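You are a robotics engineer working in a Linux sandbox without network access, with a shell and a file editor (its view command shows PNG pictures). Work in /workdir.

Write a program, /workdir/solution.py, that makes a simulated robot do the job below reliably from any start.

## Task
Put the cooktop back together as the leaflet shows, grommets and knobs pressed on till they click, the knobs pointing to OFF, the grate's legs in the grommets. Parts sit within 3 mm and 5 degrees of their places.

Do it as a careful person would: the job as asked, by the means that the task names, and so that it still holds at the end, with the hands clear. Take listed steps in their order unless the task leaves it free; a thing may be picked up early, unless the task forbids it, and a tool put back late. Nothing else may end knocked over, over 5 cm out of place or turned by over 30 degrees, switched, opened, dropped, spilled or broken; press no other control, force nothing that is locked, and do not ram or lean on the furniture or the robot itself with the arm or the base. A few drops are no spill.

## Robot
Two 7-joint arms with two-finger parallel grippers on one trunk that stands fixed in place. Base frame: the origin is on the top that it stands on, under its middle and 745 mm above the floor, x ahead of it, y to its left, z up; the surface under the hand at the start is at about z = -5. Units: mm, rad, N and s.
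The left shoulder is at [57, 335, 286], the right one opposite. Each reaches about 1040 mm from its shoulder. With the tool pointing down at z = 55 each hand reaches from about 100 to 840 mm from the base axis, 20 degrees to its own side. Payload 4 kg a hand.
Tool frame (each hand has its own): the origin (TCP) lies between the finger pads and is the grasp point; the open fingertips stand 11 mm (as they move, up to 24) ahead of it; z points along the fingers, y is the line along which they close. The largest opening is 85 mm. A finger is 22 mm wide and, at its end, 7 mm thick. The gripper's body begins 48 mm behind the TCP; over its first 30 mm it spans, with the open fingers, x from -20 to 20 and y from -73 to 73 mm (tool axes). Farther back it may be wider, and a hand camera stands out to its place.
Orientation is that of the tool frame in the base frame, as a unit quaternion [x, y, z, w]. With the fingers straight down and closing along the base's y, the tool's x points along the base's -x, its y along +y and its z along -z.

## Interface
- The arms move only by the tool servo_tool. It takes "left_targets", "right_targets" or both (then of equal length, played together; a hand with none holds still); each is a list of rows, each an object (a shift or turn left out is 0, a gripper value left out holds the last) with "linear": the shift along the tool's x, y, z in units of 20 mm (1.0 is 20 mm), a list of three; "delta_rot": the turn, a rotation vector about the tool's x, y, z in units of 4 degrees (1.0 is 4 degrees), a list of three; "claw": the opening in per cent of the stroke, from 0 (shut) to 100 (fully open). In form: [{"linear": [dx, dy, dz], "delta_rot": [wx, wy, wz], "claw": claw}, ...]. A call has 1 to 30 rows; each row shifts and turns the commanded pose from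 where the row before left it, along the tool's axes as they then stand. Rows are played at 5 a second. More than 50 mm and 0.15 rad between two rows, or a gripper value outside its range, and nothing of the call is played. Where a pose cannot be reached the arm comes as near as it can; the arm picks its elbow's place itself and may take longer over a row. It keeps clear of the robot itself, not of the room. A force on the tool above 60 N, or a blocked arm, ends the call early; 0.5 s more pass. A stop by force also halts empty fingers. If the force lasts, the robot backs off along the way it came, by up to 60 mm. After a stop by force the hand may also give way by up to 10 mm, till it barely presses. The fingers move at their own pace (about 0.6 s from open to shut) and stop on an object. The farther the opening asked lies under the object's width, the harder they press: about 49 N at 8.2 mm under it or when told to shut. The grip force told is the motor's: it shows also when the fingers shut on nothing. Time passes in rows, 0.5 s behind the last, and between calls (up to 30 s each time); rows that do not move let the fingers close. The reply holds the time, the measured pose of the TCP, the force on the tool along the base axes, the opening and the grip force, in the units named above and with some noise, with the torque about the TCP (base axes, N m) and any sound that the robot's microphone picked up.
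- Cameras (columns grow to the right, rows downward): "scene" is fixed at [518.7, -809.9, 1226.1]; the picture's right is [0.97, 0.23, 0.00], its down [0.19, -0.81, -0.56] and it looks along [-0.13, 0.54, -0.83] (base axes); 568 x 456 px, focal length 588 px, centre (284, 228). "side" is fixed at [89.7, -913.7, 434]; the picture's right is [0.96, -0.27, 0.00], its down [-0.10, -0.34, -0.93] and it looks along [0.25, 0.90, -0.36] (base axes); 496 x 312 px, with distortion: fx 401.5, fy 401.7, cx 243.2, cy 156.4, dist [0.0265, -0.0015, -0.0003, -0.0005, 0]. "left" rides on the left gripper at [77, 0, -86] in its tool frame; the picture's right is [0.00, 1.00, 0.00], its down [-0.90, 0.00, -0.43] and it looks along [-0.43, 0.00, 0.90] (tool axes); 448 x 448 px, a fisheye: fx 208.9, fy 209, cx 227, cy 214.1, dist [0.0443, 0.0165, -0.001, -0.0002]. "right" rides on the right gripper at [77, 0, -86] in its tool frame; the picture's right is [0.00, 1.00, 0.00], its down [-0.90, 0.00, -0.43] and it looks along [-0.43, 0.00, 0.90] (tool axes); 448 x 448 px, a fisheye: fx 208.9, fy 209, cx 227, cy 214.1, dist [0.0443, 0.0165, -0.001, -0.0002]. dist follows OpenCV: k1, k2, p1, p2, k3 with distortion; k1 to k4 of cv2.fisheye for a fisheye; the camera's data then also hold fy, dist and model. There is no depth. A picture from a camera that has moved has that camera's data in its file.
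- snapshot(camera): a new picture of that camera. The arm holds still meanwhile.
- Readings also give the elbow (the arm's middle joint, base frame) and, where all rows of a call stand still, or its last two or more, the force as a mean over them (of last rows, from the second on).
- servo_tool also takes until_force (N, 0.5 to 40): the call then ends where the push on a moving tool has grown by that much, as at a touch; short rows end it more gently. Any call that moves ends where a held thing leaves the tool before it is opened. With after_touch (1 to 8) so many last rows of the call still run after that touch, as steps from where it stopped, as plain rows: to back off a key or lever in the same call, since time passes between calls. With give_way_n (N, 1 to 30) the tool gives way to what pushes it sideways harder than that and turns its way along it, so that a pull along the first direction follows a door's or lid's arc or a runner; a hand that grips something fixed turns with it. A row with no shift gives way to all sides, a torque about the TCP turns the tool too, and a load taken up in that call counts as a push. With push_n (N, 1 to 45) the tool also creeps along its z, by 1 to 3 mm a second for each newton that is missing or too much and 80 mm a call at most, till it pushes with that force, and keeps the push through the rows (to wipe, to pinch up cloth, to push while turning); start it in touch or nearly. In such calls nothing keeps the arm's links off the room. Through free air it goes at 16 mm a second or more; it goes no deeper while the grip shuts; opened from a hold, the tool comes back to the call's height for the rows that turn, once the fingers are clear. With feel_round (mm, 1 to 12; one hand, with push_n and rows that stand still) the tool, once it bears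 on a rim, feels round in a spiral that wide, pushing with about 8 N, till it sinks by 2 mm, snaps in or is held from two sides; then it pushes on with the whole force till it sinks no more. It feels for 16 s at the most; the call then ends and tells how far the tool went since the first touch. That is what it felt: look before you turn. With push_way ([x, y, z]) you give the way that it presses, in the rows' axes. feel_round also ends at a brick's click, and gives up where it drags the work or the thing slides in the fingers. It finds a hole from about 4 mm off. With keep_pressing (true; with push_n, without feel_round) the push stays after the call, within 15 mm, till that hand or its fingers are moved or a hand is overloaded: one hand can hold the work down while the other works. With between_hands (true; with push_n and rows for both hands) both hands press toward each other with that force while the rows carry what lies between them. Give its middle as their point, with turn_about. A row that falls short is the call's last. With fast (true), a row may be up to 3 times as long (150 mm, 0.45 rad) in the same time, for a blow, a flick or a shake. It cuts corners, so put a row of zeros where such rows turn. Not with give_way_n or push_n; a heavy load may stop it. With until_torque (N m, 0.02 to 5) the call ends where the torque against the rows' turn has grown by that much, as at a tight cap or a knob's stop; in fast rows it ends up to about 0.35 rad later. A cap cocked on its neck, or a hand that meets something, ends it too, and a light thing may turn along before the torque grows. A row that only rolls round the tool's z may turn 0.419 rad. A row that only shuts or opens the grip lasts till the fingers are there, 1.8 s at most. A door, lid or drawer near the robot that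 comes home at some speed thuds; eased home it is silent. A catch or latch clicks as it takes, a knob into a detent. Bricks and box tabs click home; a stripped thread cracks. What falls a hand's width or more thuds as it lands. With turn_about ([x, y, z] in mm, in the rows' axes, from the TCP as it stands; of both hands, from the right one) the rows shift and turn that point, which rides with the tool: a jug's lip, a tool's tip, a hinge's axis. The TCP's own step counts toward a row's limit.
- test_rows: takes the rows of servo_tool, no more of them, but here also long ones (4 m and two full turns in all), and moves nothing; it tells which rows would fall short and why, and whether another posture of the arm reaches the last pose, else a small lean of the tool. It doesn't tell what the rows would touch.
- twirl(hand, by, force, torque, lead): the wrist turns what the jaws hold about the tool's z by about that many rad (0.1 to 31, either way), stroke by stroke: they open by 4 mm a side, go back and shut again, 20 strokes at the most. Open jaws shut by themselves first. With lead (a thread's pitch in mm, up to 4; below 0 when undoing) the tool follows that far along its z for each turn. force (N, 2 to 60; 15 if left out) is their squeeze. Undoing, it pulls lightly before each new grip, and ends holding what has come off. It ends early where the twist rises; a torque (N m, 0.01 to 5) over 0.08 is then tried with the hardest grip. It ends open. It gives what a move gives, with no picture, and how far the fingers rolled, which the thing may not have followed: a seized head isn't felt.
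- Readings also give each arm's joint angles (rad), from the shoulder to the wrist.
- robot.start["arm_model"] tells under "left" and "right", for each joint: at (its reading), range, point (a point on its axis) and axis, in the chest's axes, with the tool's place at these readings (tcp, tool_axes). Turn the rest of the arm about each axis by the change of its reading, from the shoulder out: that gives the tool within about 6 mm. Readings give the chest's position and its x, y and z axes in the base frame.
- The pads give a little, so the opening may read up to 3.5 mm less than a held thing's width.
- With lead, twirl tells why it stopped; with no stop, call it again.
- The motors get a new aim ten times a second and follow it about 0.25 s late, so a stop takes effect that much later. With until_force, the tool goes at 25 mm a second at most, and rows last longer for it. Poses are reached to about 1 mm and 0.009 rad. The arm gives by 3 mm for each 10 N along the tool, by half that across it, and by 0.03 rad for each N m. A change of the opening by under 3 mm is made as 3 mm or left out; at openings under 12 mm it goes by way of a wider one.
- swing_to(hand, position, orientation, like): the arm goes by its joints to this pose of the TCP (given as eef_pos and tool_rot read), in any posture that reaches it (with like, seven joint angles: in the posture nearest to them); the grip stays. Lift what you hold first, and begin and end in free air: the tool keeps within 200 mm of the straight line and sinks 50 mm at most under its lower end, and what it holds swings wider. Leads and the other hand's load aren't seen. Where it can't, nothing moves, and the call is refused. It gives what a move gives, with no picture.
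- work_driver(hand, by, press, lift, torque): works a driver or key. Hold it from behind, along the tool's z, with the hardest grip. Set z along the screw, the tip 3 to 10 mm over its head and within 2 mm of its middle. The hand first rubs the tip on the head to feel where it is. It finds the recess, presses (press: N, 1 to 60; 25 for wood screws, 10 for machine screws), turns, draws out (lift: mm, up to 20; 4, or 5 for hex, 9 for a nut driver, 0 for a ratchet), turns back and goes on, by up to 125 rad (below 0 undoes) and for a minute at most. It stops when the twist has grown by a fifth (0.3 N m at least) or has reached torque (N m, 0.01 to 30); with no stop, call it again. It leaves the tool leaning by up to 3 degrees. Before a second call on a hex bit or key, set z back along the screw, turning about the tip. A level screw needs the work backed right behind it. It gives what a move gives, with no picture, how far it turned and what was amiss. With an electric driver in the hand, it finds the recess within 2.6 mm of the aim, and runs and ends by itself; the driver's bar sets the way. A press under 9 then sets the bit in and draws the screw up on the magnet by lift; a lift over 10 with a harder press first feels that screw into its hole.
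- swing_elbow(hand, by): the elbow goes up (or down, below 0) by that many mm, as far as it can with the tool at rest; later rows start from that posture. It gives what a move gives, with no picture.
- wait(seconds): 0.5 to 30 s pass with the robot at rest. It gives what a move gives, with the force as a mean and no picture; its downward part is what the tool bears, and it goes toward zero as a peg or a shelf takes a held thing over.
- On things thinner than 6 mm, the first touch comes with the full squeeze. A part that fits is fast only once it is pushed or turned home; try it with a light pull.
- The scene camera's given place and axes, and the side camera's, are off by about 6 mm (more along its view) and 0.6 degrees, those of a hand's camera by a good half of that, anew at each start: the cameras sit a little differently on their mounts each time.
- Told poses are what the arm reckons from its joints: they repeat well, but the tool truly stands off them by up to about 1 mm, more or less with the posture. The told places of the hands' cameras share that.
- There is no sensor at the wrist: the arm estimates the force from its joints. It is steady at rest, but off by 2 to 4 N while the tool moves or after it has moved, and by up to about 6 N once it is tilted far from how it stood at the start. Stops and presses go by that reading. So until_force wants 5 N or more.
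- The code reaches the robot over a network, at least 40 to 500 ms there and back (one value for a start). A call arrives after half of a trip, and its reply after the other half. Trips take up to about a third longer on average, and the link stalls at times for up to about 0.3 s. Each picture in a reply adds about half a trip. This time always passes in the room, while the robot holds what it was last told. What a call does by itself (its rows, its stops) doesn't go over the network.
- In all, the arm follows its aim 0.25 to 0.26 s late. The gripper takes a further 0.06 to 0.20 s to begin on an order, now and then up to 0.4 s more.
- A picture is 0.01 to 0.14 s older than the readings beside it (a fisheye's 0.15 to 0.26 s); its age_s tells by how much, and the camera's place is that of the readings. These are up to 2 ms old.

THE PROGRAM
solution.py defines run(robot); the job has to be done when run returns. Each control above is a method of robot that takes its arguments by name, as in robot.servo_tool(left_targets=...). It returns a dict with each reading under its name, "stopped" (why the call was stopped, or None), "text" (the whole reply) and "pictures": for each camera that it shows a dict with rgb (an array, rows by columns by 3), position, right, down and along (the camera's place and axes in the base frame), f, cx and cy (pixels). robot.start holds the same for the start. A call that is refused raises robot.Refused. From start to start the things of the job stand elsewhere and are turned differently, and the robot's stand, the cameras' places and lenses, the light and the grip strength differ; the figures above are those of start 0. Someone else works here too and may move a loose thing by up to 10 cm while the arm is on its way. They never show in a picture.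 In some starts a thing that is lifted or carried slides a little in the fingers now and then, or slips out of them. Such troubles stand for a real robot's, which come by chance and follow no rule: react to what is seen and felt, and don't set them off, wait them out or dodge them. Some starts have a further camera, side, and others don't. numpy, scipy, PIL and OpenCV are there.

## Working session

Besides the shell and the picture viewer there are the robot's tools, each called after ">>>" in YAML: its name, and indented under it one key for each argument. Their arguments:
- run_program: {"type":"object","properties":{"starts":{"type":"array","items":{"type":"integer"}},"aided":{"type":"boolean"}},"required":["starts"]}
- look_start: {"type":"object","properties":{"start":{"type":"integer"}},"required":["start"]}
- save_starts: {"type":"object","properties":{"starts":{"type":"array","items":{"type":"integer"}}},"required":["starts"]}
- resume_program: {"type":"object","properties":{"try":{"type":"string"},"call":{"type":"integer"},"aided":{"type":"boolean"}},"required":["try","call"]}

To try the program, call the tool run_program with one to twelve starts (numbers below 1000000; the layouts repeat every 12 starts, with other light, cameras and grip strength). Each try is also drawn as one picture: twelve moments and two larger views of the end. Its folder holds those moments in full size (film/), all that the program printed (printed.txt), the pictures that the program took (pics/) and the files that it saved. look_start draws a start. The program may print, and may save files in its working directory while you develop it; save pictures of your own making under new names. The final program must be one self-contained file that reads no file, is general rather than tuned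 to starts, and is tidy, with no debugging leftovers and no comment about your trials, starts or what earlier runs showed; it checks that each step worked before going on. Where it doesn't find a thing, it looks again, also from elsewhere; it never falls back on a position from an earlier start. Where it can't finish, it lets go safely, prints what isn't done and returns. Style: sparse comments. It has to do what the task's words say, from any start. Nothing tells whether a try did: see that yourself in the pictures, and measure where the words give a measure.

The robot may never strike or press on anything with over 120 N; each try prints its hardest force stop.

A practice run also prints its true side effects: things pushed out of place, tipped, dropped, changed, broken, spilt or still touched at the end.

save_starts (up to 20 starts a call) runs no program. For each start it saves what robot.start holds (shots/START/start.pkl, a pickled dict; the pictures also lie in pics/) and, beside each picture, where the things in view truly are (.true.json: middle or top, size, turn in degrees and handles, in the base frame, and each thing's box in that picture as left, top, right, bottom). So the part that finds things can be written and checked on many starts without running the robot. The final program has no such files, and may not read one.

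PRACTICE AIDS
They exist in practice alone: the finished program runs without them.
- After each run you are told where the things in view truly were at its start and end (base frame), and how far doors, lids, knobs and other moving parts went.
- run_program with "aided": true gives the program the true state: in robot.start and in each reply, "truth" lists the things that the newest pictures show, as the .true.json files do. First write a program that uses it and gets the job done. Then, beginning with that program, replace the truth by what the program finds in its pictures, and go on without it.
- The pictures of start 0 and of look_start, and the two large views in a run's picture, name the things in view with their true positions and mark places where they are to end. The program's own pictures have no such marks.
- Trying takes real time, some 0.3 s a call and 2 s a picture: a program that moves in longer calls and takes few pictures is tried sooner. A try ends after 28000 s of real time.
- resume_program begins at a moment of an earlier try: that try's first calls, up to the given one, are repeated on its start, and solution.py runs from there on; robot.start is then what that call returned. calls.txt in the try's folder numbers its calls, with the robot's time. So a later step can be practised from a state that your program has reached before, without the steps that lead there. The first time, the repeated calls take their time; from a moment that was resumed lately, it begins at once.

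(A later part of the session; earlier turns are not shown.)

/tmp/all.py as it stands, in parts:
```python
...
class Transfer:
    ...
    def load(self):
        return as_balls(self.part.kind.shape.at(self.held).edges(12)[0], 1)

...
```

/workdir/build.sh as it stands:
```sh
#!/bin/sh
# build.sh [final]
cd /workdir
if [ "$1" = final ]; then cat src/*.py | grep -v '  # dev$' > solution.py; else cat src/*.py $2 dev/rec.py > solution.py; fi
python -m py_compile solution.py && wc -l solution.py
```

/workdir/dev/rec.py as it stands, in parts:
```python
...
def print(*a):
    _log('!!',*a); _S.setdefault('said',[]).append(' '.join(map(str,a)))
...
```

View /workdir/runs/037_start122/film.png

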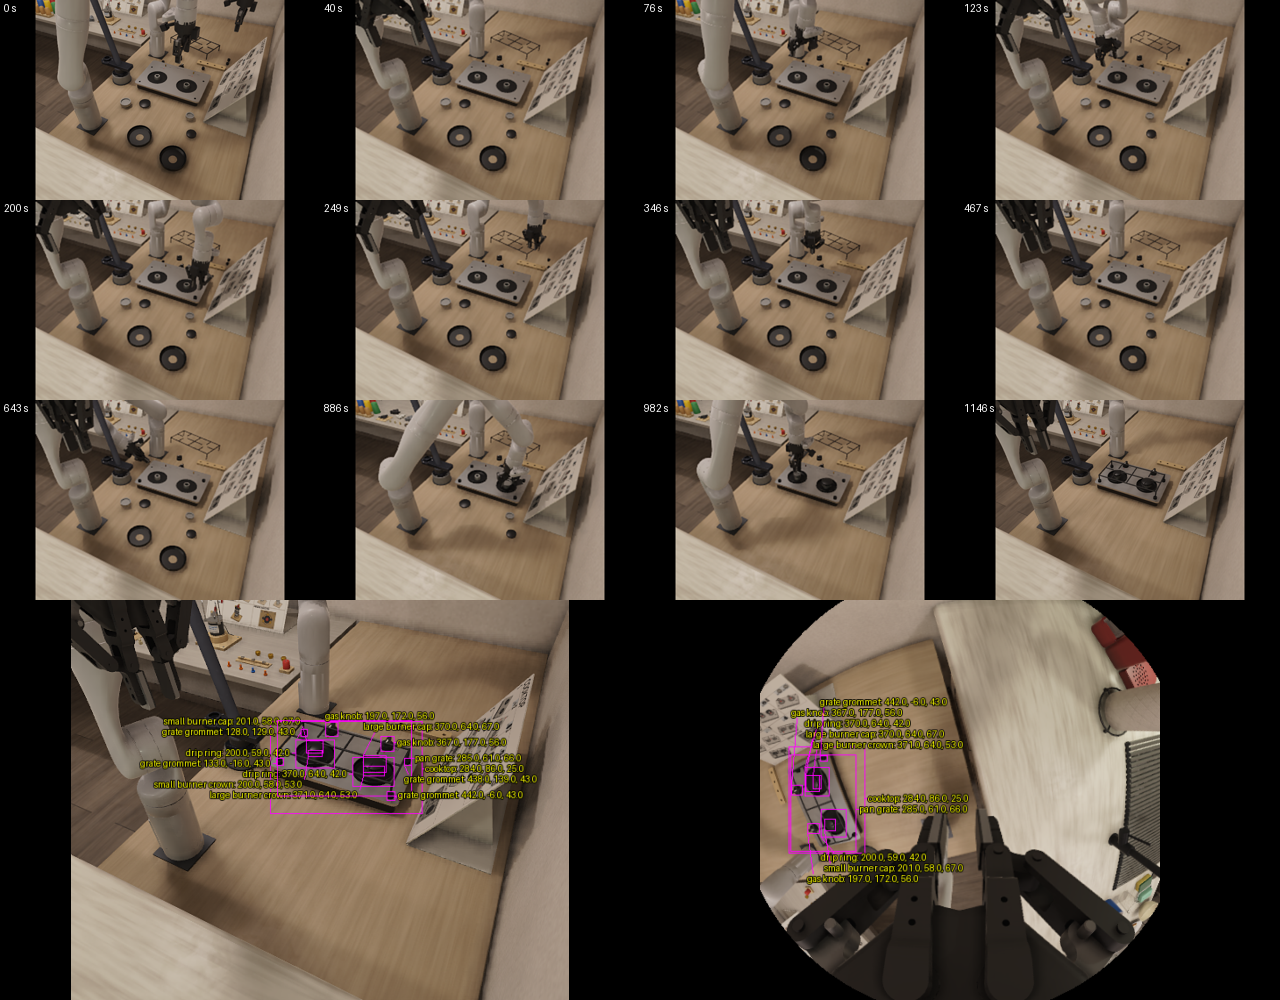

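```bash
cd /workdir && cp solution.py solution_final_v1.py && cp -r src src_v1 && cat src/e_arm.py src/f_mover.py src/h_planning.py
```

```text
# ---------------------------------------------------------------- the arms

UPPER_ARM, FOREARM, WRIST_TO_TCP = 420.8, 314.3, 309.5
SWIVELS = np.array([0, -0.35, 0.35, -0.7, 0.7])
POSTURE_LOW = np.array([-2.4, -0.6, -1.0, 0.4, -2.0, -1.9, -2.85])
POSTURE_HIGH = np.array([2.4, 1.7, 1.0, 2.47, 2.0, 1.9, 2.85])
TRUNK = (drum(54, -10, 50) + drum(36, 50, 90) + box((-24, 0, 103), (176, 64, 40))
         + rod((0, 0, 110), (-165, 0, 730), 20))
WHOLE_HAND = drum(55, -360, -190) + box((25, 0, -83), (150, 150, 214))
STILL = {'linear': [0, 0, 0]}


def turns_about(axis, angles):
    angles = np.asarray(angles)
    matrices = Rotation.from_rotvec(angles.reshape(-1, 1) * axis).as_matrix()
    return matrices.reshape(angles.shape + (3, 3))


class Arm:
    """One arm: its readings, its kinematics and its elementary moves."""

    def __init__(self, robot, side):
        self.robot, self.side = robot, side
        self.sign = 1 if side == 'left' else -1
        # A posture is the joint angles with these signs, so that both arms share one model.
        self.joint_signs = np.array([-self.sign, 1, self.sign, 1, self.sign, 1, self.sign])
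        foot = robot.start['arm_model'][side]['point'][0]
        self.shoulder = np.add(robot.start['chest position'], (foot[0], foot[1], 0))
        self.mount = np.zeros(8)
        self.rest = np.array([0.5 * self.sign, -0.15, 0, 1.25, 0, 1.85, 0])
        self.sounds = ''
        self.read(robot.start)
        self.aim = self.pose

    def read(self, reply):
        self.pose = frame(reply[f'{self.side}_eef_pos'],
                          Rotation.from_quat(reply[f'{self.side}_tool_rot']).as_rotvec())
        self.posture = self.joint_signs * reply[f'{self.side}_joint angles']
        self.opening = reply[f'{self.side}_gripper_width']
        self.grip_force = reply[f'{self.side}_finger_force']
        self.force = np.array(reply[f'{self.side}_ft_force'])
        self.sounds += str(reply.get('heard') or '')
        self.stopped = reply.get('stopped')

    @property
    def clicked(self):
        return 'snap' in self.sounds or 'click' in self.sounds

    def chain(self, posture):
        """The elbow, the wrist and the tool's pose in a posture."""
        pose, joints = frame(self.shoulder), []
        lengths = (0, 0, 0, UPPER_ARM, 0, FOREARM, WRIST_TO_TCP)
        for i, (length, angle) in enumerate(zip(lengths, posture)):
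            pose = pose @ frame(length * Z, angle * (Y if i % 2 else Z))
            joints.append(pose[:3, 3])
        return joints[3], joints[5], pose @ frame(turn=PI * Z)

    def solve(self, poses, near):
        """The best posture for each tool pose and its cost, which is infinite out of reach."""
        poses = np.reshape(poses, (-1, 1, 4, 4))
        wrist = poses[..., :3, 3] - WRIST_TO_TCP * poses[..., :3, 2] - self.shoulder
        bend = np.arccos(np.clip(((wrist ** 2).sum(-1) - UPPER_ARM ** 2 - FOREARM ** 2)
                                 / (2 * UPPER_ARM * FOREARM), -1, 1))
        bend, swivel = np.broadcast_arrays(bend, SWIVELS)
        ahead, aside = FOREARM * np.sin(bend) * (np.cos(swivel), np.sin(swivel))
        out = np.sqrt(np.maximum((wrist[..., :2] ** 2).sum(-1) - aside ** 2, 0))
        heading = np.arctan2(wrist[..., 1], wrist[..., 0]) - np.arctan2(aside, out)
        lean = (np.arctan2(out, wrist[..., 2])
                - np.arctan2(ahead, UPPER_ARM + FOREARM * np.cos(bend)))
        forearm = (turns_about(Z, heading) @ turns_about(Y, lean)
                   @ turns_about(Z, swivel) @ turns_about(Y, bend))
        rest = forearm.swapaxes(-1, -2) @ poses[..., :3, :3] * (-1, -1, 1)
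        options = np.concatenate([np.stack(
            [heading, np.where(out > 0, lean, PI), swivel, bend,
             np.arctan2(s * rest[..., 1, 2], s * rest[..., 0, 2]),
             s * np.arccos(np.clip(rest[..., 2, 2], -1, 1)),
             np.arctan2(s * rest[..., 2, 1], -s * rest[..., 2, 0])], -1) for s in (1, -1)], 1)
        travel = np.abs(options - near)
        cost = 0.2 * travel.max(-1) + 0.05 * travel.sum(-1) + 0.3 * np.abs(options[..., 2])
        cost += np.sin(options[..., 4]) ** 2 * np.exp(-(options[..., 5] / 0.35) ** 2)
        cost += 2 * np.maximum(0.9 - options[..., 3], 0)
        cost[((options < POSTURE_LOW) | (options > POSTURE_HIGH)).any(-1)] = np.inf
        return options[np.arange(len(options)), cost.argmin(1)], cost.min(1)

    def column(self):
        foot = self.shoulder[:2]
        return (drum(48, 0, self.shoulder[2] + 45, foot) + box((*foot, -5), (112, 112, 10))
                + box((foot[0] - 45, foot[1], 50), (40, 56, 100)))

    def shape(self, posture, hand=WHOLE_HAND):
        elbow, wrist, tool = self.chain(posture)
        return self.column() + rod(self.shoulder, elbow, 50) + rod(elbow, wrist, 50) + hand.at(tool)

    def play(self, rows, **options):
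        self.read(self.robot.servo_tool(**{f'{self.side}_targets': rows}, **options))
        if self.stopped or 'push_n' in options or gap(self.aim, self.pose) > 3:
            self.aim = self.pose

    def slide(self, goal, step=20.0, **options):
        """Moves the tool in a straight line and tells whether it got there."""
        change = inv(self.aim) @ goal
        shift, turn = change[:3, 3], turn_of(change)
        count = int(np.clip(np.ceil(max(norm(shift) / step, norm(turn) / 0.08)), 1, 30))
        rows = [{'linear': (shift @ frame(turn=turn * i / count)[:3, :3] / count / 20).tolist(),
                 'delta_rot': np.round(turn / count / (4 * DEG), 6).tolist()} for i in range(count)]
        self.aim = goal
        self.play(rows, **options)
        return not self.stopped and gap(self.pose, goal) < 3

    def shift(self, by, step=20.0, **options):
        return self.slide(frame(by) @ self.aim, step, **options)

    def centre_on(self, goal, point, tolerance):
        """Takes out the sideways error of a point that rides with the tool."""
        for _ in range(5):
            error = (apply(goal, point) - apply(self.pose, point)) * (1, 1, 0)
            if np.abs(error).max() <= tolerance:
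                return
            self.shift(np.where(np.abs(error) > tolerance, error, 0))

    def push_down(self, force, rows=6, **options):
        self.play([STILL] * rows, push_n=force, push_way=(-self.pose[2, :3]).tolist(), **options)

    def set_opening(self, *openings):
        self.play([{'claw': min(100.0, 100 * opening / FULL_OPENING)} for opening in openings])

    def close_on(self, width, squeeze):
        """Shuts the fingers, or closes them step by step on something soft."""
        steps = [width + more for more in (5, 1.5, -2) if squeeze]
        self.set_opening(*(step for step in steps if step < self.opening - 3.3), squeeze)

    def swing(self, posture):
        goal = self.chain(posture)[2]
        try:
            self.read(self.robot.swing_to(
                hand=self.side, position=goal[:3, 3].tolist(),
                orientation=Rotation.from_matrix(goal[:3, :3]).as_quat().tolist(),
                like=(posture * self.joint_signs).tolist()))
        except self.robot.Refused as refusal:
            raise Setback(f'the {self.side} arm refused a swing: {refusal}') from None
        arrived = not self.stopped and gap(self.pose, goal) < 3
        self.aim = goal if arrived else self.pose
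        return arrived


# ---------------------------------------------------------------- moving about

PATH_MARGIN = 18.0
NO_LOAD = np.zeros((0, 4))


def crowding(clearance, wanted):
    """The cost of coming that close to something."""
    return np.inf if clearance < 0.3 else 2.5 * np.exp(-3 * clearance / wanted)


class Mover:
    """Moves one arm at a time through the scene, while the other one rests out of the way."""

    def __init__(self, robot):
        self.robot = robot
        self.arms = [Arm(robot, 'right'), Arm(robot, 'left')]
        self.scene = Scene(TRUNK + union(arm.column() for arm in self.arms))
        self.failed = []

    def other(self, arm):
        return self.arms[arm is self.arms[0]]

    def rests(self, arm):
        return np.abs(arm.posture - arm.rest)[:6].max() < 0.2

    def view(self, arm, picture):
        other = self.other(arm)
        return View(picture, arm.mount, TRUNK + other.shape(other.posture)
                    + arm.shape(arm.posture, Solid()) + finger_shape(arm.opening).at(arm.pose))

    def look(self, arm):
        arm.read(self.robot.wait(seconds=0.5))
        return self.view(arm, self.robot.snapshot(camera=arm.side)['pictures'][arm.side])

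    def surroundings(self, arm, other_posture=None):
        other = self.other(arm)
        return (self.scene.furniture + TRUNK + arm.column()
                + other.shape(other.rest if other_posture is None else other_posture))

    def reach(self, arm, poses):
        """Postures and costs for tool poses; those near a pose that failed cost more."""
        postures, costs = arm.solve(poses, arm.posture)
        for failed_arm, posture in self.failed:
            if failed_arm is arm:
                apart = (postures - posture) ** 2 / 0.3
                costs += 1.2 * np.exp(-apart.sum(1)) + 0.5 * np.exp(-apart[:, :4].sum(1))
        return postures, costs

    def reach_from_above(self, arm, poses, height):
        return np.maximum(*(self.reach(arm, raised(poses, lift))[1] for lift in (0, height)))

    def waypoints(self, arm, goal):
        nodes = [arm.posture, goal]
        base = min(arm.pose[2, 3], arm.chain(goal)[2][2, 3])
        for between in np.linspace(arm.posture, goal, 5):
            pose = arm.chain(between)[2]
            upright = pointing_down(pose[:3, 3], np.arctan2(-pose[0, 1], pose[1, 1]))
            poses = [frame((pull * (330 - pose[0, 3]), 0, height - pose[2, 3])) @ start
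                     for start, pull in ((pose, 0), (pose, 0.4), (upright, 0.8))
                     for height in {max(base, h) for h in (95, 120, 150, 200, 270, 350, 450)}]
            postures, costs = arm.solve(poses, between)
            nodes += list(postures[np.isfinite(costs)])
        return nodes

    def route(self, arm, goal, load, margin):
        """A short way to a posture, as a list of postures that is empty if there is none."""
        def clearance(posture):
            elbow, wrist, tool = arm.chain(posture)
            balls = np.vstack([balls_at(tool, hand), as_balls(np.linspace(elbow, wrist, 6), 48)])
            return obstacles.clearance(balls, 60), tool

        def is_free(a, b):
            length, share = np.abs(b - a) @ (800, 800, 500, 600, 350, 350, sweep) + 1, 0.0
            while share < 1:
                room, tool = clearance(a + share * (b - a))
                if room < min(margin, *(c - 2 + 0.1 * gap(tool, t) for c, t in ends)):
                    return False
                share += max(room, 8) / length
            return True

        hand = np.vstack([hand_balls(arm.opening), load])
        sweep = norm(hand[:, :2], axis=1).max() + 30
        obstacles = (self.surroundings(arm, self.other(arm).posture)
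                     + self.scene.things() + self.scene.table())
        nodes = self.waypoints(arm, goal)
        places = [arm.chain(node)[2][:3, 3] for node in nodes]
        ends = [clearance(node) for node in nodes[:2]]
        queue, reached = [(0.0, 0.0, (0,))], set()
        while queue:
            _, cost, way = heapq.heappop(queue)
            last = way[-1]
            if last in reached or (last and not is_free(nodes[way[-2]], nodes[last])):
                continue
            if last == 1:
                return [nodes[i] for i in way]
            reached.add(last)
            for i in set(range(len(nodes))) - reached:
                step, left = (np.abs(nodes[i] - nodes[k]).max() + norm(places[i] - places[k]) / 150
                              + abs(places[i][2] - places[k][2]) / 100 for k in (last, 1))
                heapq.heappush(queue, (cost + step + left + 0.2, cost + step + 0.2, way + (i,)))
        return []

    def travel(self, arm, goal, load=NO_LOAD):
        try:
            way = self.route(arm, goal, load, PATH_MARGIN) or self.route(arm, goal, load, 5)
            if not way:
                raise Setback(f'the {arm.side} arm found no free way')
            for a, b in zip(way, way[1:]):
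                for posture in np.linspace(a, b, 2 + int(np.abs(b - a)[:6].max() / 0.9))[1:]:
                    if not arm.swing(posture):
                        raise Setback(f'the {arm.side} arm stopped on its way: {arm.stopped}')
        except Setback:
            self.failed.append((arm, goal))
            raise

    def park(self, arm):
        if not self.rests(arm):
            self.travel(arm, np.r_[arm.rest[:6], np.clip(arm.posture[6], -2.8, 2.8)])

    def go(self, arm, pose, load=NO_LOAD):
        self.park(self.other(arm))
        postures, costs = self.reach(arm, pose)
        if not np.isfinite(costs[0]):
            raise Setback(f'a pose is out of reach of the {arm.side} arm')
        self.travel(arm, postures[0], load)

    def look_from(self, arm, eye, target, yaws=circle(24)):
        """A list with one view of the target, which is empty if the camera cannot get there."""
        obstacles = self.surroundings(arm) + self.scene.things()
        for lift in (0, 70, 140):
            place = np.add(eye, lift * Z)
            poses = np.array([pointing_down(place, yaw, lean * DEG) @ frame(-CAMERA)
                              for yaw in yaws for lean in (-24, -12, 0, 12, 24)])
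            sight = unit(target - place) @ poses[:, :3, :3]
            costs = self.reach(arm, poses)[1] + sight[:, :2] ** 2 @ (8, 1)
            costs += [crowding(obstacles.clearance(balls_at(pose, hand_balls(arm.opening)), 60)
                               - PATH_MARGIN, 20) for pose in poses]
            if np.isfinite(costs.min()):
                try:
                    self.go(arm, poses[costs.argmin()])
                    return [self.look(arm)]
                except Setback as setback:
                    print(f'Looking from elsewhere: {setback}')
        return []

    def touch(self, place, start, part=None):
        """Lowers closed fingers onto a place; returns the arm and how far above the place it touched."""
        poses = np.array([pointing_down(place, yaw, 0.26 * side) @ frame((-10 * side, 0, -fingertip(0)))
                          for side in (0, -1, 1) for yaw in circle(24)])
        costs = []
        for arm in self.arms:
            obstacles = self.surroundings(arm) + self.scene.things(part)
            room = [obstacles.clearance(balls_at(raised(pose, 5), hand_balls(0))) for pose in poses]
            costs.append(self.reach_from_above(arm, poses, 65) + self.rests(arm)
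                         + 12 * np.abs(poses[:, 2, 0]) + [crowding(r, 15) for r in room])
        side, best = np.unravel_index(np.argmin(costs), np.shape(costs))
        arm, goal = self.arms[side], poses[best]
        arm.set_opening(0)
        self.go(arm, raised(goal, start))
        arm.sounds = ''
        arm.shift(-(start + 7) * Z, 1.2, until_force=7)
        return arm, arm.pose[2, 3] - goal[2, 3]


# ---------------------------------------------------------------- choosing grips

HIGH_LOOK, LOW_LOOK, HOVER = 85.0, 24.0, 24.0
SIDEWAYS = [side + off for side in (0, PI) for off in (-0.5, 0, 0.5)]


@dataclass
class Transfer:
    arm: Arm
    part: Part
    grip: Grip
    opening: float
    way: np.ndarray          # how the hand moves for each mm that it rises from the part's place
    goal: np.ndarray         # the part's pose at the end
    cost: float
    held: np.ndarray = None  # the part's pose in the tool frame, while it is gripped

    @property
    def carried(self):
        return self.arm.pose @ self.held

    def backed_off(self, lift):
        return frame(lift * self.way) @ self.part.pose @ self.grip.pose

    def load(self):
        return as_balls(self.part.kind.shape.at(self.held).edges(12)[0], 1)

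    def holds(self):
        squeeze, width = self.part.kind.squeeze, self.grip.width
        return (self.held is not None and self.arm.grip_force > (3 if squeeze else 15)
                and max(squeeze, 0.6 * width - 1.5) + 0.4 < self.arm.opening < 1.25 * width + 3)


class Planner(Explorer):
    """Decides which hand takes a part, and how."""

    def plan(self, arm, part, options, goals, limit):
        """The best way for an arm to bring a part to one of the goals, if it costs under limit."""
        def crowded(pose, opening, groups, way=Z):
            balls = swept(balls_at(pose, hand_balls(opening)), way, (0, 20, 45, HIGH_LOOK))
            return sum(crowding(solid.clearance(balls, 2 * wanted), wanted) for solid, wanted in groups)

        def approach(pose, width):
            """Cost, opening and way: from above, or else along the fingers, as under the rim."""
            for way, extra in ((Z, 0), (pose[:3, 2] / pose[2, 2], 3)):
                if case.clearance(swept(outline, way, (20, 30)), 1) > -0.5:
                    cost, opening = min((narrow + crowded(pose, opening, at_part, way), opening)
                                        for opening, narrow in ((width + 16, 0), (width + 7, 0.5)))
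                    if cost < np.inf and self.reach(arm, frame(HIGH_LOOK * way) @ pose)[1] < np.inf:
                        return cost + extra, opening, way
            return np.inf, width, Z

        def reachable(poses, most_slope):
            costs = np.full(len(poses), np.inf)
            fair = (poses[:, 2, 2] < -0.2) & (np.abs(poses[:, 2, 1]) < most_slope)
            if fair.any():
                costs[fair] = self.reach_from_above(arm, poses[fair], HIGH_LOOK)
            return costs + 3 * np.abs(poses[:, 2, 1])

        def placing(pose, width):
            key = (width, *np.round(pose[:3].ravel(), 2))
            if key not in known:
                known[key] = np.mean([crowded(raised(pose, 3.5), width + more, at_goal)
                                      for more in (0, 9)])
            return known[key]

        scene, known, best = self.scene, {}, None
        fixed = [(self.surroundings(arm), 20), (scene.table(), 1)]
        at_part, at_goal = (fixed + [(scene.things(part), wanted)] for wanted in (5, 1))
        case, outline = HOB_CASE.at(scene.hob), as_balls(part.solid.edges(8)[0], 0)
        taking = reachable(part.pose @ [grip.pose for grip in options], 0.65)
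        taking += [grip.cost + 0.4 * self.rests(arm) for grip in options]
        for i in np.argsort(taking):
            grip = options[i]
            if taking[i] >= limit:
                break
            cost, opening, way = approach(part.pose @ grip.pose, grip.width)
            if taking[i] + cost >= limit:
                continue
            costs = taking[i] + cost + reachable(goals @ grip.pose, 0.13)
            for k in np.argsort(costs):
                if costs[k] >= limit:
                    break
                total = costs[k] + placing(goals[k] @ grip.pose, grip.width)
                if total < limit:
                    best, limit = Transfer(arm, part, grip, opening, way, goals[k], total), total
        return best

    def best_transfer(self, parts, options, goals, limit=np.inf):
        best = None
        for part, arm in itertools.product(parts, self.arms):
            best = self.plan(arm, part, options, np.array(goals), best.cost if best else limit) or best
        return best

    def free_spots(self, part, count=4):
        scene = self.scene
        around = scene.things(part) + scene.furniture + scene.off_table + scene.robot_base
        spots = np.mgrid[-140:160:40, -540:580:40, :1].reshape(3, -1).T + scene.work_middle
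        room = np.array([around.clearance(as_balls([spot + 10 * Z], part.kind.radius), 110)
                         for spot in spots])
        way = norm(spots - part.middle, axis=1) + norm(spots - scene.hob[:3, 3], axis=1)
        chosen = []
        for i in np.argsort(0.08 * way - room):
            if (room[i] > 10 and norm(spots[i] - part.middle) > 50
                    and all(norm(spots[i] - spot) > 130 for spot in chosen)):
                chosen.append(spots[i])
        return chosen[:count]

    def rearrangement(self, part):
        """A transfer to a free spot that leaves the part as upright as can be."""
        spots, options = self.free_spots(part), part.kind.grips + part.waist_grips()
        best, limit = None, np.inf
        for tilt in part.kind.tilts if spots else ():
            rests = [part.kind.resting(spot, yaw, tilt)
                     for spot in spots for yaw in (SIDEWAYS if tilt % 180 else [0])]
            goals = [rest @ frame(turn=spin * Z) for rest in rests for spin in circle(24)]
            plan = self.best_transfer([part], options, goals, limit - tilt / 15)
            if plan:
                best, limit = plan, plan.cost + tilt / 15
        return best

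    def making_room(self, parts):
        """A rearrangement of one of these parts, or else of a part next to them."""
        balls = as_balls([part.middle for part in parts], parts[0].kind.radius)
        neighbours = [other for other in self.scene.loose
                      if other not in parts and other.solid.clearance(balls) < 40]
        neighbours.sort(key=lambda other: other.solid.clearance(balls))
        return next(filter(None, map(self.rearrangement, parts + neighbours)), None)
```

```bash
cd /workdir && cat src/g_looking.py src/i_job.py; cat dev/lg.sh; ./build.sh
```

```text
# ---------------------------------------------------------------- looking around

SURVEY_ROUND = ([(450, y) for y in (-390, -160, 160, 390, 620)]
                + [(190, y) for y in (620, 390, 130, -130, -390)])


class Explorer(Mover):
    """Finds things with the hand cameras."""

    def __init__(self, robot):
        super().__init__(robot)
        self.bearings = itertools.count(0, 0.6)
        self.setbacks = Counter()

    def survey(self, middle):
        """Views of the whole table, from other places each time."""
        views, shift = [], 50 * np.sin(3 * next(self.bearings))
        for arm in sorted(self.arms[::-1], key=self.rests):
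            for x, y in SURVEY_ROUND[::arm.sign]:
                spot = np.array([x + shift, middle + y + shift, 0])
                if arm.sign * (spot[1] - np.clip(middle, -100, 100)) > 0:
                    views += self.look_from(arm, spot + 420 * Z, spot)
        return views

    def measure_hob(self, views):
        """Calibrates both cameras on the bare cooktop, whose height is felt with the fingers."""
        def calibrated(guess, height_doubt):
            groups = [[view for view in near if view.mount is arm.mount] for arm in self.arms]
            poses = [calibrate(group, guess, height_doubt)
                     for group in groups if len(group) > 1] or [guess]
            return frame((poses[-1][:3, 3] - poses[0][:3, 3]) / 2) @ poses[0]

        scene, middle = self.scene, self.scene.hob[:3, 3]
        for arm, (i, yaw) in itertools.product(self.arms, enumerate(circle(4) + 0.4)):
            eye = middle + frame(turn=yaw * Z)[:3, :3] @ (70 * (-1) ** i, 0, 210 + 40 * (i % 2))
            views += self.look_from(arm, eye, middle, yaw + np.linspace(-0.6, 0.6, 7))
        near = [view for view in views if norm((view.eye - middle)[:2]) < 330]
        scene.hob = calibrated(scene.hob, 10)
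        arm, height = self.touch(apply(scene.hob, (0, -40, 0)), 18)
        note('touched', arm=arm, height=height)  # dev
        arm.shift(40 * Z, 8)
        if abs(height) < 5:
            scene.hob = calibrated(raised(scene.hob, height), 1e-3)

    def explore(self):
        views = [self.view(arm, self.robot.start['pictures'][arm.side]) for arm in self.arms]
        for arm in self.arms:
            arm.shift(max(0, 335 - arm.pose[2, 3]) * Z, 30)
            views.append(self.look(arm))
        scene = self.scene
        for _ in range(3):
            middle = scene.hob[1, 3] if scene.find_hob(views) else 0
            views += self.survey(middle)
            if (scene.find_hob(views) and abs(scene.hob[1, 3] - middle) < 150
                    and scene.find_furniture(views)):
                break
        else:
            raise Setback('the cooktop and its leaflet were not found within reach')
        self.measure_hob(views)
        scene.find_furniture(views)
        scene.find_on_table(views)
        scene.accept(POSSIBLE)
        scene.untouched = False
        note('explored', job=self)  # dev

    def look_around(self, place, height=230.0, spread=90.0):
        """Views of a place from four sides, which are other ones each time."""
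        views, bearing = [], next(self.bearings)
        for arm in sorted(self.arms, key=lambda a: abs(place[1] - a.shoulder[1]) + 400 * self.rests(a)):
            for angle in circle(4) + bearing:
                eye = place + (spread * np.cos(angle), spread * np.sin(angle), height)
                eye[0] = np.clip(eye[0], 140, 600)
                views += self.look_from(arm, eye, place)
            if len(views) > 1:
                break
        return views

    def search_near(self, place):
        scene = self.scene
        if scene.missing():
            place = np.r_[place[:2], scene.level]
            views = self.look_around(place, 270)
            scene.forget_moved(views)
            scene.find_near(views, place)

    def search(self, places):
        """Looks for the missing parts: near these places, on the cooktop, everywhere, under its rim."""
        scene = self.scene
        scene.candidates.clear()
        for place in (*places, scene.hob[:3, 3]):
            self.search_near(place)
        if scene.missing():
            views = self.survey(scene.hob[1, 3])
            scene.forget_moved(views)
            scene.find_on_table(views)
        for place in apply(scene.hob, BESIDE_HOB):
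            self.search_near(place)
        scene.accept(POSSIBLE)

    def confirm(self, part, views):
        """Updates a part's place from fresh views; searches anew if anything has been moved."""
        scene = self.scene
        gone = scene.forget_moved(views)
        if gone:
            self.search([other.middle for other in gone])
            raise Setback(f'a {gone[0].kind.name} was no longer in its place')
        found = scene.refit(part, views)
        note('confirm', part=part, found=found)  # dev
        if found.seen < 0.2 or scene.barely_shows(part):
            return
        fits = found.score > 0.45
        if not self.setbacks[part] and (not fits or scene.may_lie_otherwise(part, views, found.score)):
            if scene.settle(part, views + self.look_around(part.middle)) < POSSIBLE:
                scene.forget(part)
            raise Setback('it did not lie as expected')
        if fits:
            part.pose = found.pose

    def recheck_hob(self):
        """Follows the cooktop if it has been pushed, and returns the views taken of it."""
        scene = self.scene
        views = self.look_around(scene.hob[:3, 3], 280)
        anew = locate_hob(views)
        guesses = [scene.hob, anew.pose] if anew else [scene.hob]
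        found = best_of((scene.fit_hob(guess, views) for guess in guesses if views), 0.5)
        if found:
            note('hob', found=found, scene=scene, seat=scene.hob)  # dev
            scene.move_hob(found.pose)
        return views


# ---------------------------------------------------------------- the job

ATTEMPTS, SEARCHES = 15, 4


class Job(Planner):

    def take(self, plan):
        arm, part, grip = plan.arm, plan.part, plan.grip
        note('plan', plan=plan)  # dev
        arm.set_opening(plan.opening)
        self.go(arm, plan.backed_off(HIGH_LOOK))
        self.confirm(part, [self.look(arm)])
        arm.slide(plan.backed_off(LOW_LOOK), 5, until_force=15)
        self.confirm(part, [self.look(arm)])
        goal = part.pose @ grip.pose
        lift = arm.aim[2, 3] - goal[2, 3]
        arm.slide(plan.backed_off(lift))
        arm.centre_on(plan.backed_off(lift), fingertip(grip.width) * Z, 0.6)
        arm.shift(-lift * plan.way, 3, until_force=10)
        if gap(arm.pose, goal) > 2.5:
            self.failed.append((arm, arm.posture))
            raise Setback('the hand did not get down to it')
        error = (goal[:3, 3] - arm.pose[:3, 3]) @ goal[:3, :3]
        plan.held = frame(error * (1, 0, 1)) @ inv(grip.pose)
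        self.scene.loose.remove(part)
        arm.close_on(grip.width, part.kind.squeeze)
        note('gripped', arm=arm, part=part, held=plan.held)  # dev
        if not plan.holds():
            self.failed.append((arm, arm.posture))
            self.scene.forget(part)
            raise Setback('the fingers did not close on it')
        arm.shift(10 * plan.way, 4)
        arm.shift(50 * plan.way, 10)
        if not self.check_hold(plan, self.look(arm)) and part.kind is GRATE:
            raise Setback('it shifted in the fingers')

    def check_hold(self, plan, view):
        """Makes sure that the part is still held, and tells whether the view shows just how."""
        arm, kind = plan.arm, plan.part.kind
        if not plan.holds():
            raise Setback('it slipped out of the fingers')
        note('held', arm=arm, part=plan.part, held=plan.held)  # dev
        if kind not in (RING, GRATE):
            return False
        pivot = arm.pose @ frame((fingertip(plan.grip.width) - 4) * Z)
        found = best_of((fit(kind.looks(), raised(plan.carried, -slide), [view], IN_FINGERS,
                             (5, 3, 2, 2), pivot=pivot) for slide in (0, 4)), 0.6)
        note('sag', arm=arm, part=plan.part, held=plan.held, found=found)  # dev
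        if found:
            plan.held = inv(arm.pose) @ found.pose
        return found is not None

    def release(self, plan, way=Z):
        plan.held = None
        plan.arm.set_opening(max(plan.grip.width + 9, plan.arm.opening + 4))
        plan.arm.shift(HOVER * way, 6)

    def set_down(self, plan, pose):
        """Sets the part down in a pose, or else gently wherever the hand is."""
        arm = plan.arm
        try:
            self.go(arm, raised(pose @ inv(plan.held), 35), plan.load())
        except Setback as setback:
            print(f'Setting the {plan.part.kind.name} down on the spot: {setback}')
        floor = min(self.scene.level, plan.part.kind.shape.at(pose).lowest())
        arm.shift((floor - plan.part.kind.shape.at(plan.carried).lowest() - 1) * Z, 2, until_force=7)
        note('down', arm=arm, part=plan.part, held=plan.held)  # dev
        self.release(plan)

    def insert(self, plan, seat):
        """Lowers the part into its seat and tells whether it went all the way in."""
        arm, part, scene, kind = plan.arm, plan.part, self.scene, plan.part.kind
        view = self.look(arm)
        self.check_hold(plan, view)
        found = scene.fit_hob(scene.hob, [view], kind.shape.at(plan.carried), plan.goal)
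        note('hob', found=found, scene=scene, seat=plan.goal)  # dev
        if found.seen > 0.25 and found.score < 0.3:
            return False
        target = (found.pose if found.score > 0.8 else scene.hob) @ seat

        def height():
            return plan.carried[2, 3] - target[2, 3]

        goal, allowed = target @ inv(plan.held), 6 if kind is RING else 3.5
        arm.slide(raised(goal, kind.entry + 7), 8)
        arm.centre_on(goal, plan.held[:3, 3], 0.35)
        arm.shift(-(height() + 8) * Z, 1.5, until_force=7)
        note('touch', arm=arm, part=part, held=plan.held, height=height())  # dev
        if height() > allowed and plan.holds():
            arm.push_down(10, feel_round=4)
            note('felt', arm=arm, part=part, held=plan.held, height=height())  # dev
        if kind is KNOB and height() < 7 and plan.holds():
            arm.push_down(45, rows=10)
            note('pushed', arm=arm, part=part, held=plan.held, height=height())  # dev
        if plan.holds() and (height() < allowed + 1 or arm.clicked):
            return True
        arm.slide(raised(goal, kind.entry + HOVER), 4)
        return False

    def press(self, part):
        """Presses a part home with the closed fingers."""
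        kind = part.kind
        arm, height = self.touch(apply(part.pose, kind.height * Z), kind.entry + 10, part)
        for force in (25, 45):
            if height < kind.entry - 2 and not arm.clicked:
                arm.push_down(force, rows=10)
                note('pressed', arm=arm, part=part, height=height)  # dev
        arm.shift(HOVER * Z, 6)
        if not arm.clicked:
            self.scene.loose.remove(part)
            self.search([part.middle])
            raise Setback('it did not click')

    def mount(self, kind, place, awkward):
        """Makes one move toward mounting a part: into its seat, or to where it is easier to take."""
        scene = self.scene
        parts = scene.loose_parts(kind)
        seats = [scene.hob @ frame(place, yaw * Z) for yaw in circle(kind.turns)]
        direct = self.best_transfer(parts, kind.grips, seats)
        awkward = awkward or not direct or scene.is_grommet_in_well(direct.part)
        plan = (self.making_room(parts) if awkward else None) or direct
        if not plan:
            scene.forget(*parts)
            self.search([part.middle for part in parts])
            raise Setback('the hands cannot get at it')
        arm = plan.arm
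        try:
            self.take(plan)
            if plan is not direct:
                self.set_down(plan, plan.goal)
                self.search([arm.pose[:3, 3], plan.part.middle])
                return
            self.go(arm, raised(plan.goal @ inv(plan.held), kind.entry + HOVER), plan.load())
            arm.sounds = ''
            seat = inv(scene.hob) @ plan.goal
            if not (self.insert(plan, seat) or self.insert(plan, seat)):
                self.failed.append((arm, arm.posture))
                raise Setback('it did not go into its seat')
        except Setback:
            self.recover(plan)
            raise
        self.release(plan)
        self.secure(arm, Part(kind, plan.goal))

    def secure(self, arm, part):
        """Checks that a placed part sits in its seat, and presses it home if it has yet to click."""
        scene, kind = self.scene, part.kind
        locked = kind.clicks and arm.clicked
        scene.mounted.append(part)
        arm.shift(40 * Z, 12)
        if not (scene.shows_seated(part, [self.look(arm)], 2)
                or scene.shows_seated(part, self.recheck_hob(), 3) or locked):
            scene.mounted.remove(part)
            self.search([part.middle])
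            scene.loose = [other for other in scene.loose if norm(other.middle - part.middle) > 3]
            if kind not in scene.missing():
                raise Setback('it did not stay in its seat')
            scene.mounted.append(part)
        if kind.clicks and not locked:
            scene.loose.append(scene.mounted.pop())
            self.press(part)
            scene.mounted.append(scene.loose.pop())

    def recover(self, plan):
        """Frees the hand after a setback and finds the part again."""
        arm, place = plan.arm, plan.arm.pose[:3, 3]
        note('recover', arm=arm, place=place)  # dev
        self.setbacks[plan.part] += 1
        if self.setbacks[plan.part] > 2:
            self.scene.forget(plan.part)
        arm.read(self.robot.wait(seconds=0.5))
        if plan.holds():
            self.set_down(plan, frame(25 * unit(plan.way - Z)) @ plan.part.pose)
            self.search([arm.pose[:3, 3], place])
            self.recheck_hob()
            return
        if plan.held is not None:
            self.release(plan, plan.way)
        if arm.pose[2, 3] < self.scene.level + 100:
            arm.shift(HOVER * plan.way, 6)
        self.search([place, plan.part.middle])

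    def make_sure_of(self, kind):
        for _ in range(SEARCHES):
            if not self.scene.loose_parts(kind):
                self.search([])
        if not self.scene.loose_parts(kind):
            raise Setback(f'no {kind.name} was found')

    def assemble(self):
        self.explore()
        for done, (kind, place) in enumerate(STEPS):
            for attempt in range(ATTEMPTS):
                self.make_sure_of(kind)
                try:
                    self.mount(kind, place, awkward=attempt in (5, 10))
                except Setback as setback:
                    print(f'Setback with the {kind.name}: {setback}.')
                if len(self.scene.mounted) > done:
                    break
            else:
                raise Setback(f'the {kind.name} could not be mounted')

    def clear_hands(self):
        for arm in self.arms:
            try:
                self.park(arm)
            except Setback:
                arm.shift(100 * Z, until_force=15)


def run(robot):
    job = Job(robot)
    try:
        job.assemble()
        print('The cooktop is assembled.')
    except Setback as setback:
        left = STEPS[len(job.scene.mounted):]
        print(f'Stopped: {setback}. Not mounted: {", ".join(kind.name for kind, _ in left)}.')
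    job.clear_hands()
#!/bin/sh
# lg.sh run from to
awk -v a=$2 -v b=$3 '$1>=a && $1<=b' /workdir/runs/$1/log.txt | sed -E 's/ +/ /g; s/\[ /[/g; s/(snap)+/snap/; s/; the commanded pose is now the measured one//; s/stopped in row ([0-9]+) \((left|right) hand\):/st\1/; s/\[-?0\. -?0\. -?0\.\]//' | cut -c1-${4:-170}
1878 solution.py
```

>>> run_program:
  starts: [120,122]
  aided: true

```text
start 120: the program ran to its end; ended at 1026 s after 587 calls; force stops 0; side effects: none; picture: runs/038_start120/film.png
truly, at the start (base frame, mm): cooktop middle [307.0, 27.0, 26.0], turned -86.0 degrees; drip ring middle [237.0, -352.0, 7.0], turned 156.0 degrees; large burner crown middle [67.0, -76.0, 10.0], turned -172.0 degrees; large burner cap middle [381.0, -230.0, 4.0], turned -146.0 degrees; drip ring middle [406.0, -376.0, 7.0], turned -52.0 degrees; small burner crown middle [122.0, -221.0, 10.0], turned -73.0 degrees; small burner cap middle [624.0, -294.0, 4.0], turned 116.0 degrees; pan grate middle [379.0, 490.0, 20.0], turned -78.0 degrees; gas knob middle [223.0, 297.0, 11.0], turned 19.0 degrees; gas knob middle [133.0, 247.0, 11.0], turned 17.0 degrees; grate grommet middle [139.0, 135.0, 6.0], turned 159.0 degrees; grate grommet middle [136.0, 347.0, 6.0], turned 87.0 degrees; grate grommet middle [443.0, 232.0, 6.0], turned -64.0 degrees; grate grommet middle [541.0, 250.0, 6.0], turned 63.0 degrees; leaflet middle [609.0, -22.0, 130.0], turned -87.0 degrees; grommet block middle [397.0, 271.0, 4.0], turned -86.0 degrees
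truly, at the end (base frame, mm): cooktop middle [307.0, 27.0, 26.0], turned -87.0 degrees; drip ring middle [327.0, 114.0, 43.0], turned -125.0 degrees; large burner crown middle [326.0, 114.0, 54.0], turned -48.0 degrees; large burner cap middle [326.0, 113.0, 68.0], turned -127.0 degrees; drip ring middle [336.0, -56.0, 43.0], turned 12.0 degrees; small burner crown middle [337.0, -56.0, 54.0], turned -70.0 degrees; small burner cap middle [336.0, -57.0, 68.0], turned -166.0 degrees; pan grate middle [331.0, 29.0, 67.0], turned -87.0 degrees; gas knob middle [224.0, -63.0, 57.0], turned -87.0 degrees; gas knob middle [214.0, 107.0, 57.0], turned -87.0 degrees; grate grommet middle [250.0, 179.0, 45.0], turned -166.0 degrees; grate grommet middle [269.0, -130.0, 45.0], turned -96.0 degrees; grate grommet middle [395.0, 188.0, 45.0], turned -49.0 degrees; grate grommet middle [413.0, -122.0, 45.0], turned 22.0 degrees
ALL SEATED
4 setbacks; The cooktop is assembled. cpu 118 real 1034

start 122: the program ran to its end; ended at 746 s after 474 calls; force stops 0; side effects: none; picture: runs/038_start122/film.png
truly, at the start (base frame, mm): cooktop middle [284.0, 86.0, 25.0], turned -178.0 degrees; drip ring middle [300.0, -299.0, 6.0], turned 106.0 degrees; large burner crown middle [136.0, -162.0, 9.0], turned -76.0 degrees; large burner cap middle [221.0, -117.0, 3.0], turned -101.0 degrees; drip ring middle [472.0, -330.0, 6.0], turned 143.0 degrees; small burner crown middle [455.0, -102.0, 9.0], turned -113.0 degrees; small burner cap middle [496.0, -186.0, 3.0], turned -44.0 degrees; pan grate middle [245.0, 528.0, 19.0], turned -17.0 degrees; gas knob middle [214.0, 339.0, 10.0], turned 106.0 degrees; gas knob middle [264.0, 250.0, 10.0],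 turned -14.0 degrees; grate grommet middle [141.0, 249.0, 5.0], turned -81.0 degrees; grate grommet middle [389.0, 295.0, 5.0], turned 8.0 degrees; grate grommet middle [505.0, 456.0, 5.0], turned 88.0 degrees; grate grommet middle [507.0, 411.0, 5.0], turned 69.0 degrees; grommet block middle [420.0, 355.0, 3.0], turned -89.0 degrees; leaflet middle [610.0, 117.0, 129.0], turned -89.0 degrees
truly, at the end (base frame, mm): cooktop middle [284.0, 86.0, 25.0], turned -178.0 degrees; drip ring middle [200.0, 59.0, 42.0], turned 172.0 degrees; large burner crown middle [370.0, 64.0, 53.0], turned -136.0 degrees; large burner cap middle [370.0, 64.0, 67.0], turned -99.0 degrees; drip ring middle [370.0, 64.0, 42.0], turned -171.0 degrees; small burner crown middle [200.0, 58.0, 53.0], turned -66.0 degrees; small burner cap middle [200.0, 58.0, 67.0], turned 2.0 degrees; pan grate middle [285.0, 61.0, 66.0], turned -178.0 degrees; gas knob middle [197.0, 172.0, 56.0], turned -178.0 degrees; gas knob middle [367.0, 177.0, 56.0], turned -178.0 degrees; grate grommet middle [128.0, 129.0, 43.0], turned -18.0 degrees; grate grommet middle [442.0, -6.0, 43.0], turned -34.0 degrees; grate grommet middle [438.0, 139.0, 43.0], turned 44.0 degrees; grate grommet middle [133.0, -16.0, 43.0], turned -65.0 degrees
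ALL SEATED
0 setbacks; The cooktop is assembled. cpu 47 real 782
```

```bash
cd /workdir && cat runs/037_start122/pics/$(ls runs/037_start122/pics | grep json | head -1) | tr -d ' \n' | cut -c1-500; echo; cat > dev/track.py <<'EOF'
import glob, os, sys, json, numpy as np
run, a, b = sys.argv[1], int(sys.argv[2]), int(sys.argv[3])
fs = sorted(glob.glob(f'/workdir/runs/{run}/pics/*.json'), key=lambda f: int(os.path.basename(f).split('_')[0]))
out = []
for f in fs:
    n = int(os.path.basename(f).split('_')[0])
    if not a <= n <= b: continue
    d = json.load(open(f))
    p, r, dn, al = (np.array(d[k]) for k in ('position', 'right', 'down', 'along'))
    z = -0.43 * dn + 0.9 * al; x = -0.9 * dn - 0.43 * al
    tcp = p - 77 * x + 86 * z
    out.append('%s(%d,%d,%d t%d)' % (os.path.basename(f)[:5], *tcp, np.degrees(np.arccos(min(1, -z[2] / np.linalg.norm(z))))))
print(' '.join(out))
EOF
python dev/track.py 037_start122 70 450; echo; python dev/track.py 037_start120 70 330
```

```text
{"position":[439.7,356.2,360.6],"right":[0.0009,1.0,-0.0005],"down":[0.9014,-0.0006,0.4332],"along":[0.4332,-0.0009,-0.9014],"f":208.9,"cx":227.0,"cy":214.1,"fy":209.0,"dist":[0.0443,0.0165,-0.001,-0.0002],"model":"fisheye","age_s":0.204}

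076_l(379,137,146 t12) 080_l(329,87,219 t11) 084_l(162,44,146 t12) 087_l(238,34,219 t12) 098_l(389,295,114 t0) 101_l(389,294,53 t0) 109_l(389,295,89 t0) 114_l(442,-6,98 t0) 122_l(442,-6,132 t0) 134_l(508,410,114 t0) 138_l(508,410,53 t0) 145_l(508,410,89 t0) 152_l(557,371,198 t11) 155_l(457,391,198 t11) 159_l(418,304,166 t11) 162_l(530,286,166 t11) 166_l(506,455,114 t0) 169_l(505,456,53 t0) 177_l(505,455,89 t0) 182_l(132,-16,98 t0) 189_l(132,-16,131 t0) 204_r(146,249,113 t15) 207_r(146,249,52 t15) 215_l(241,295,180 t0) 219_l(140,246,226 t23) 222_l(125,109,166 t12) 225_l(240,160,166 t11) 246_l(204,325,165 t12) 249_l(207,150,180 t0) 252_l(251,107,166 t11) 256_l(318,245,166 t12) 265_l(519,377,109 t15) 268_l(518,377,49 t15) 276_l(518,377,84 t15) 284_l(360,734,156 t24) 287_l(391,675,198 t11) 290_l(518,681,198 t11) 294_l(458,769,180 t0) 299_l(454,626,107 t38) 302_l(453,626,46 t38) 312_l(455,626,82 t38) 318_l(440,134,96 t15) 326_l(439,134,131 t14) 342_l(38,206,105 t48) 345_l(37,205,45 t48) 352_l(37,205,80 t48) 367_l(174,229,156 t24) 370_l(195,133,166 t11) 373_l(189,223,166 t12) 376_l(190,325,306 t11) 380_l(295,-2,253 t12) 383_l(381,-34,221 t12) 386_l(423,101,221 t11) 389_l(336,118,253 t11) 396_l(41,207,108 t37) 399_l(40,206,47 t37) 406_l(40,207,83 t37) 412_l(148,135,90 t59) 420_l(148,135,126 t59) 435_r(517,-303,116 t0) 438_r(517,-304,55 t0) 446_r(516,-304,91 t0) 450_r(381,113,111 t0)

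075_l(435,101,159 t12) 079_l(376,59,231 t12) 083_l(209,16,158 t12) 086_l(284,5,231 t11) 097_l(442,230,118 t0) 101_l(443,231,57 t0) 109_l(442,232,93 t0) 112_l(395,187,98 t0) 127_l(394,189,134 t0) 138_l(541,249,115 t0) 142_l(540,249,54 t0) 153_l(540,250,90 t0) 157_l(413,-121,98 t0) 166_l(408,-121,125 t0) 169_l(382,-9,254 t11) 172_l(257,13,254 t11) 176_l(200,-21,222 t11) 179_l(315,-83,236 t0) 192_l(137,132,114 t15) 196_l(137,131,53 t15) 204_l(135,130,90 t15) 209_l(248,174,98 t15) 223_l(249,173,133 t16) 248_r(281,168,199 t11) 251_r(145,135,181 t0) 254_r(187,44,167 t11) 257_r(294,78,181 t0) 265_l(151,348,111 t45) 268_l(150,348,50 t45) 275_l(151,347,86 t45) 282_l(253,-130,95 t45) 291_l(247,-131,126 t45) 295_l(356,35,254 t12) 298_l(213,-41,223 t12) 301_l(322,-108,222 t12) 304_l(437,-24,237 t0) 315_l(211,-306,118 t0) 318_l(210,-308,57 t0) 326_l(210,-308,93 t0) 330_l(277,96,113 t0)
```

```bash
cd /workdir && ./build.sh final && cmp solution.py solution_final_v1.py && python dev/track.py 037_start120 470 600 && python - <<'EOF'
import glob, os
from PIL import Image
d='/workdir/runs/037_start120/pics/'
fs=sorted(glob.glob(d+'*.png'), key=lambda f:int(os.path.basename(f).split('_')[0]))
sel=[d+'166_left.png', d+'304_left.png', fs[-1], '/workdir/runs/037_start122/pics/342_left.png','/workdir/runs/037_start122/pics/396_left.png','/workdir/runs/037_start122/pics/420_left.png']
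m=Image.new('RGB',(448*3,448*2))
for i,f in enumerate(sel): m.paste(Image.open(f).convert('RGB'),(448*(i%3),448*(i//3)))
m.save('/tmp/last.png')
EOF
```

```text
1778 solution.py
470_r(624,-298,107 t15) 473_r(625,-298,47 t14) 483_r(625,-297,83 t15) 487_r(335,-55,117 t15) 495_r(338,-55,151 t15) 502_l(374,507,134 t0) 506_l(375,507,73 t0) 515_l(375,507,109 t0) 520_l(328,47,128 t0) 532_l(328,47,160 t0) 541_r(134,241,123 t14) 544_r(135,244,62 t14) 551_r(135,244,97 t14) 555_r(207,107,120 t14) 564_r(207,106,126 t14) 568_r(223,291,123 t14) 571_r(222,293,62 t14) 579_r(224,293,97 t14) 585_r(214,-61,119 t15) 598_r(216,-60,134 t14)
```

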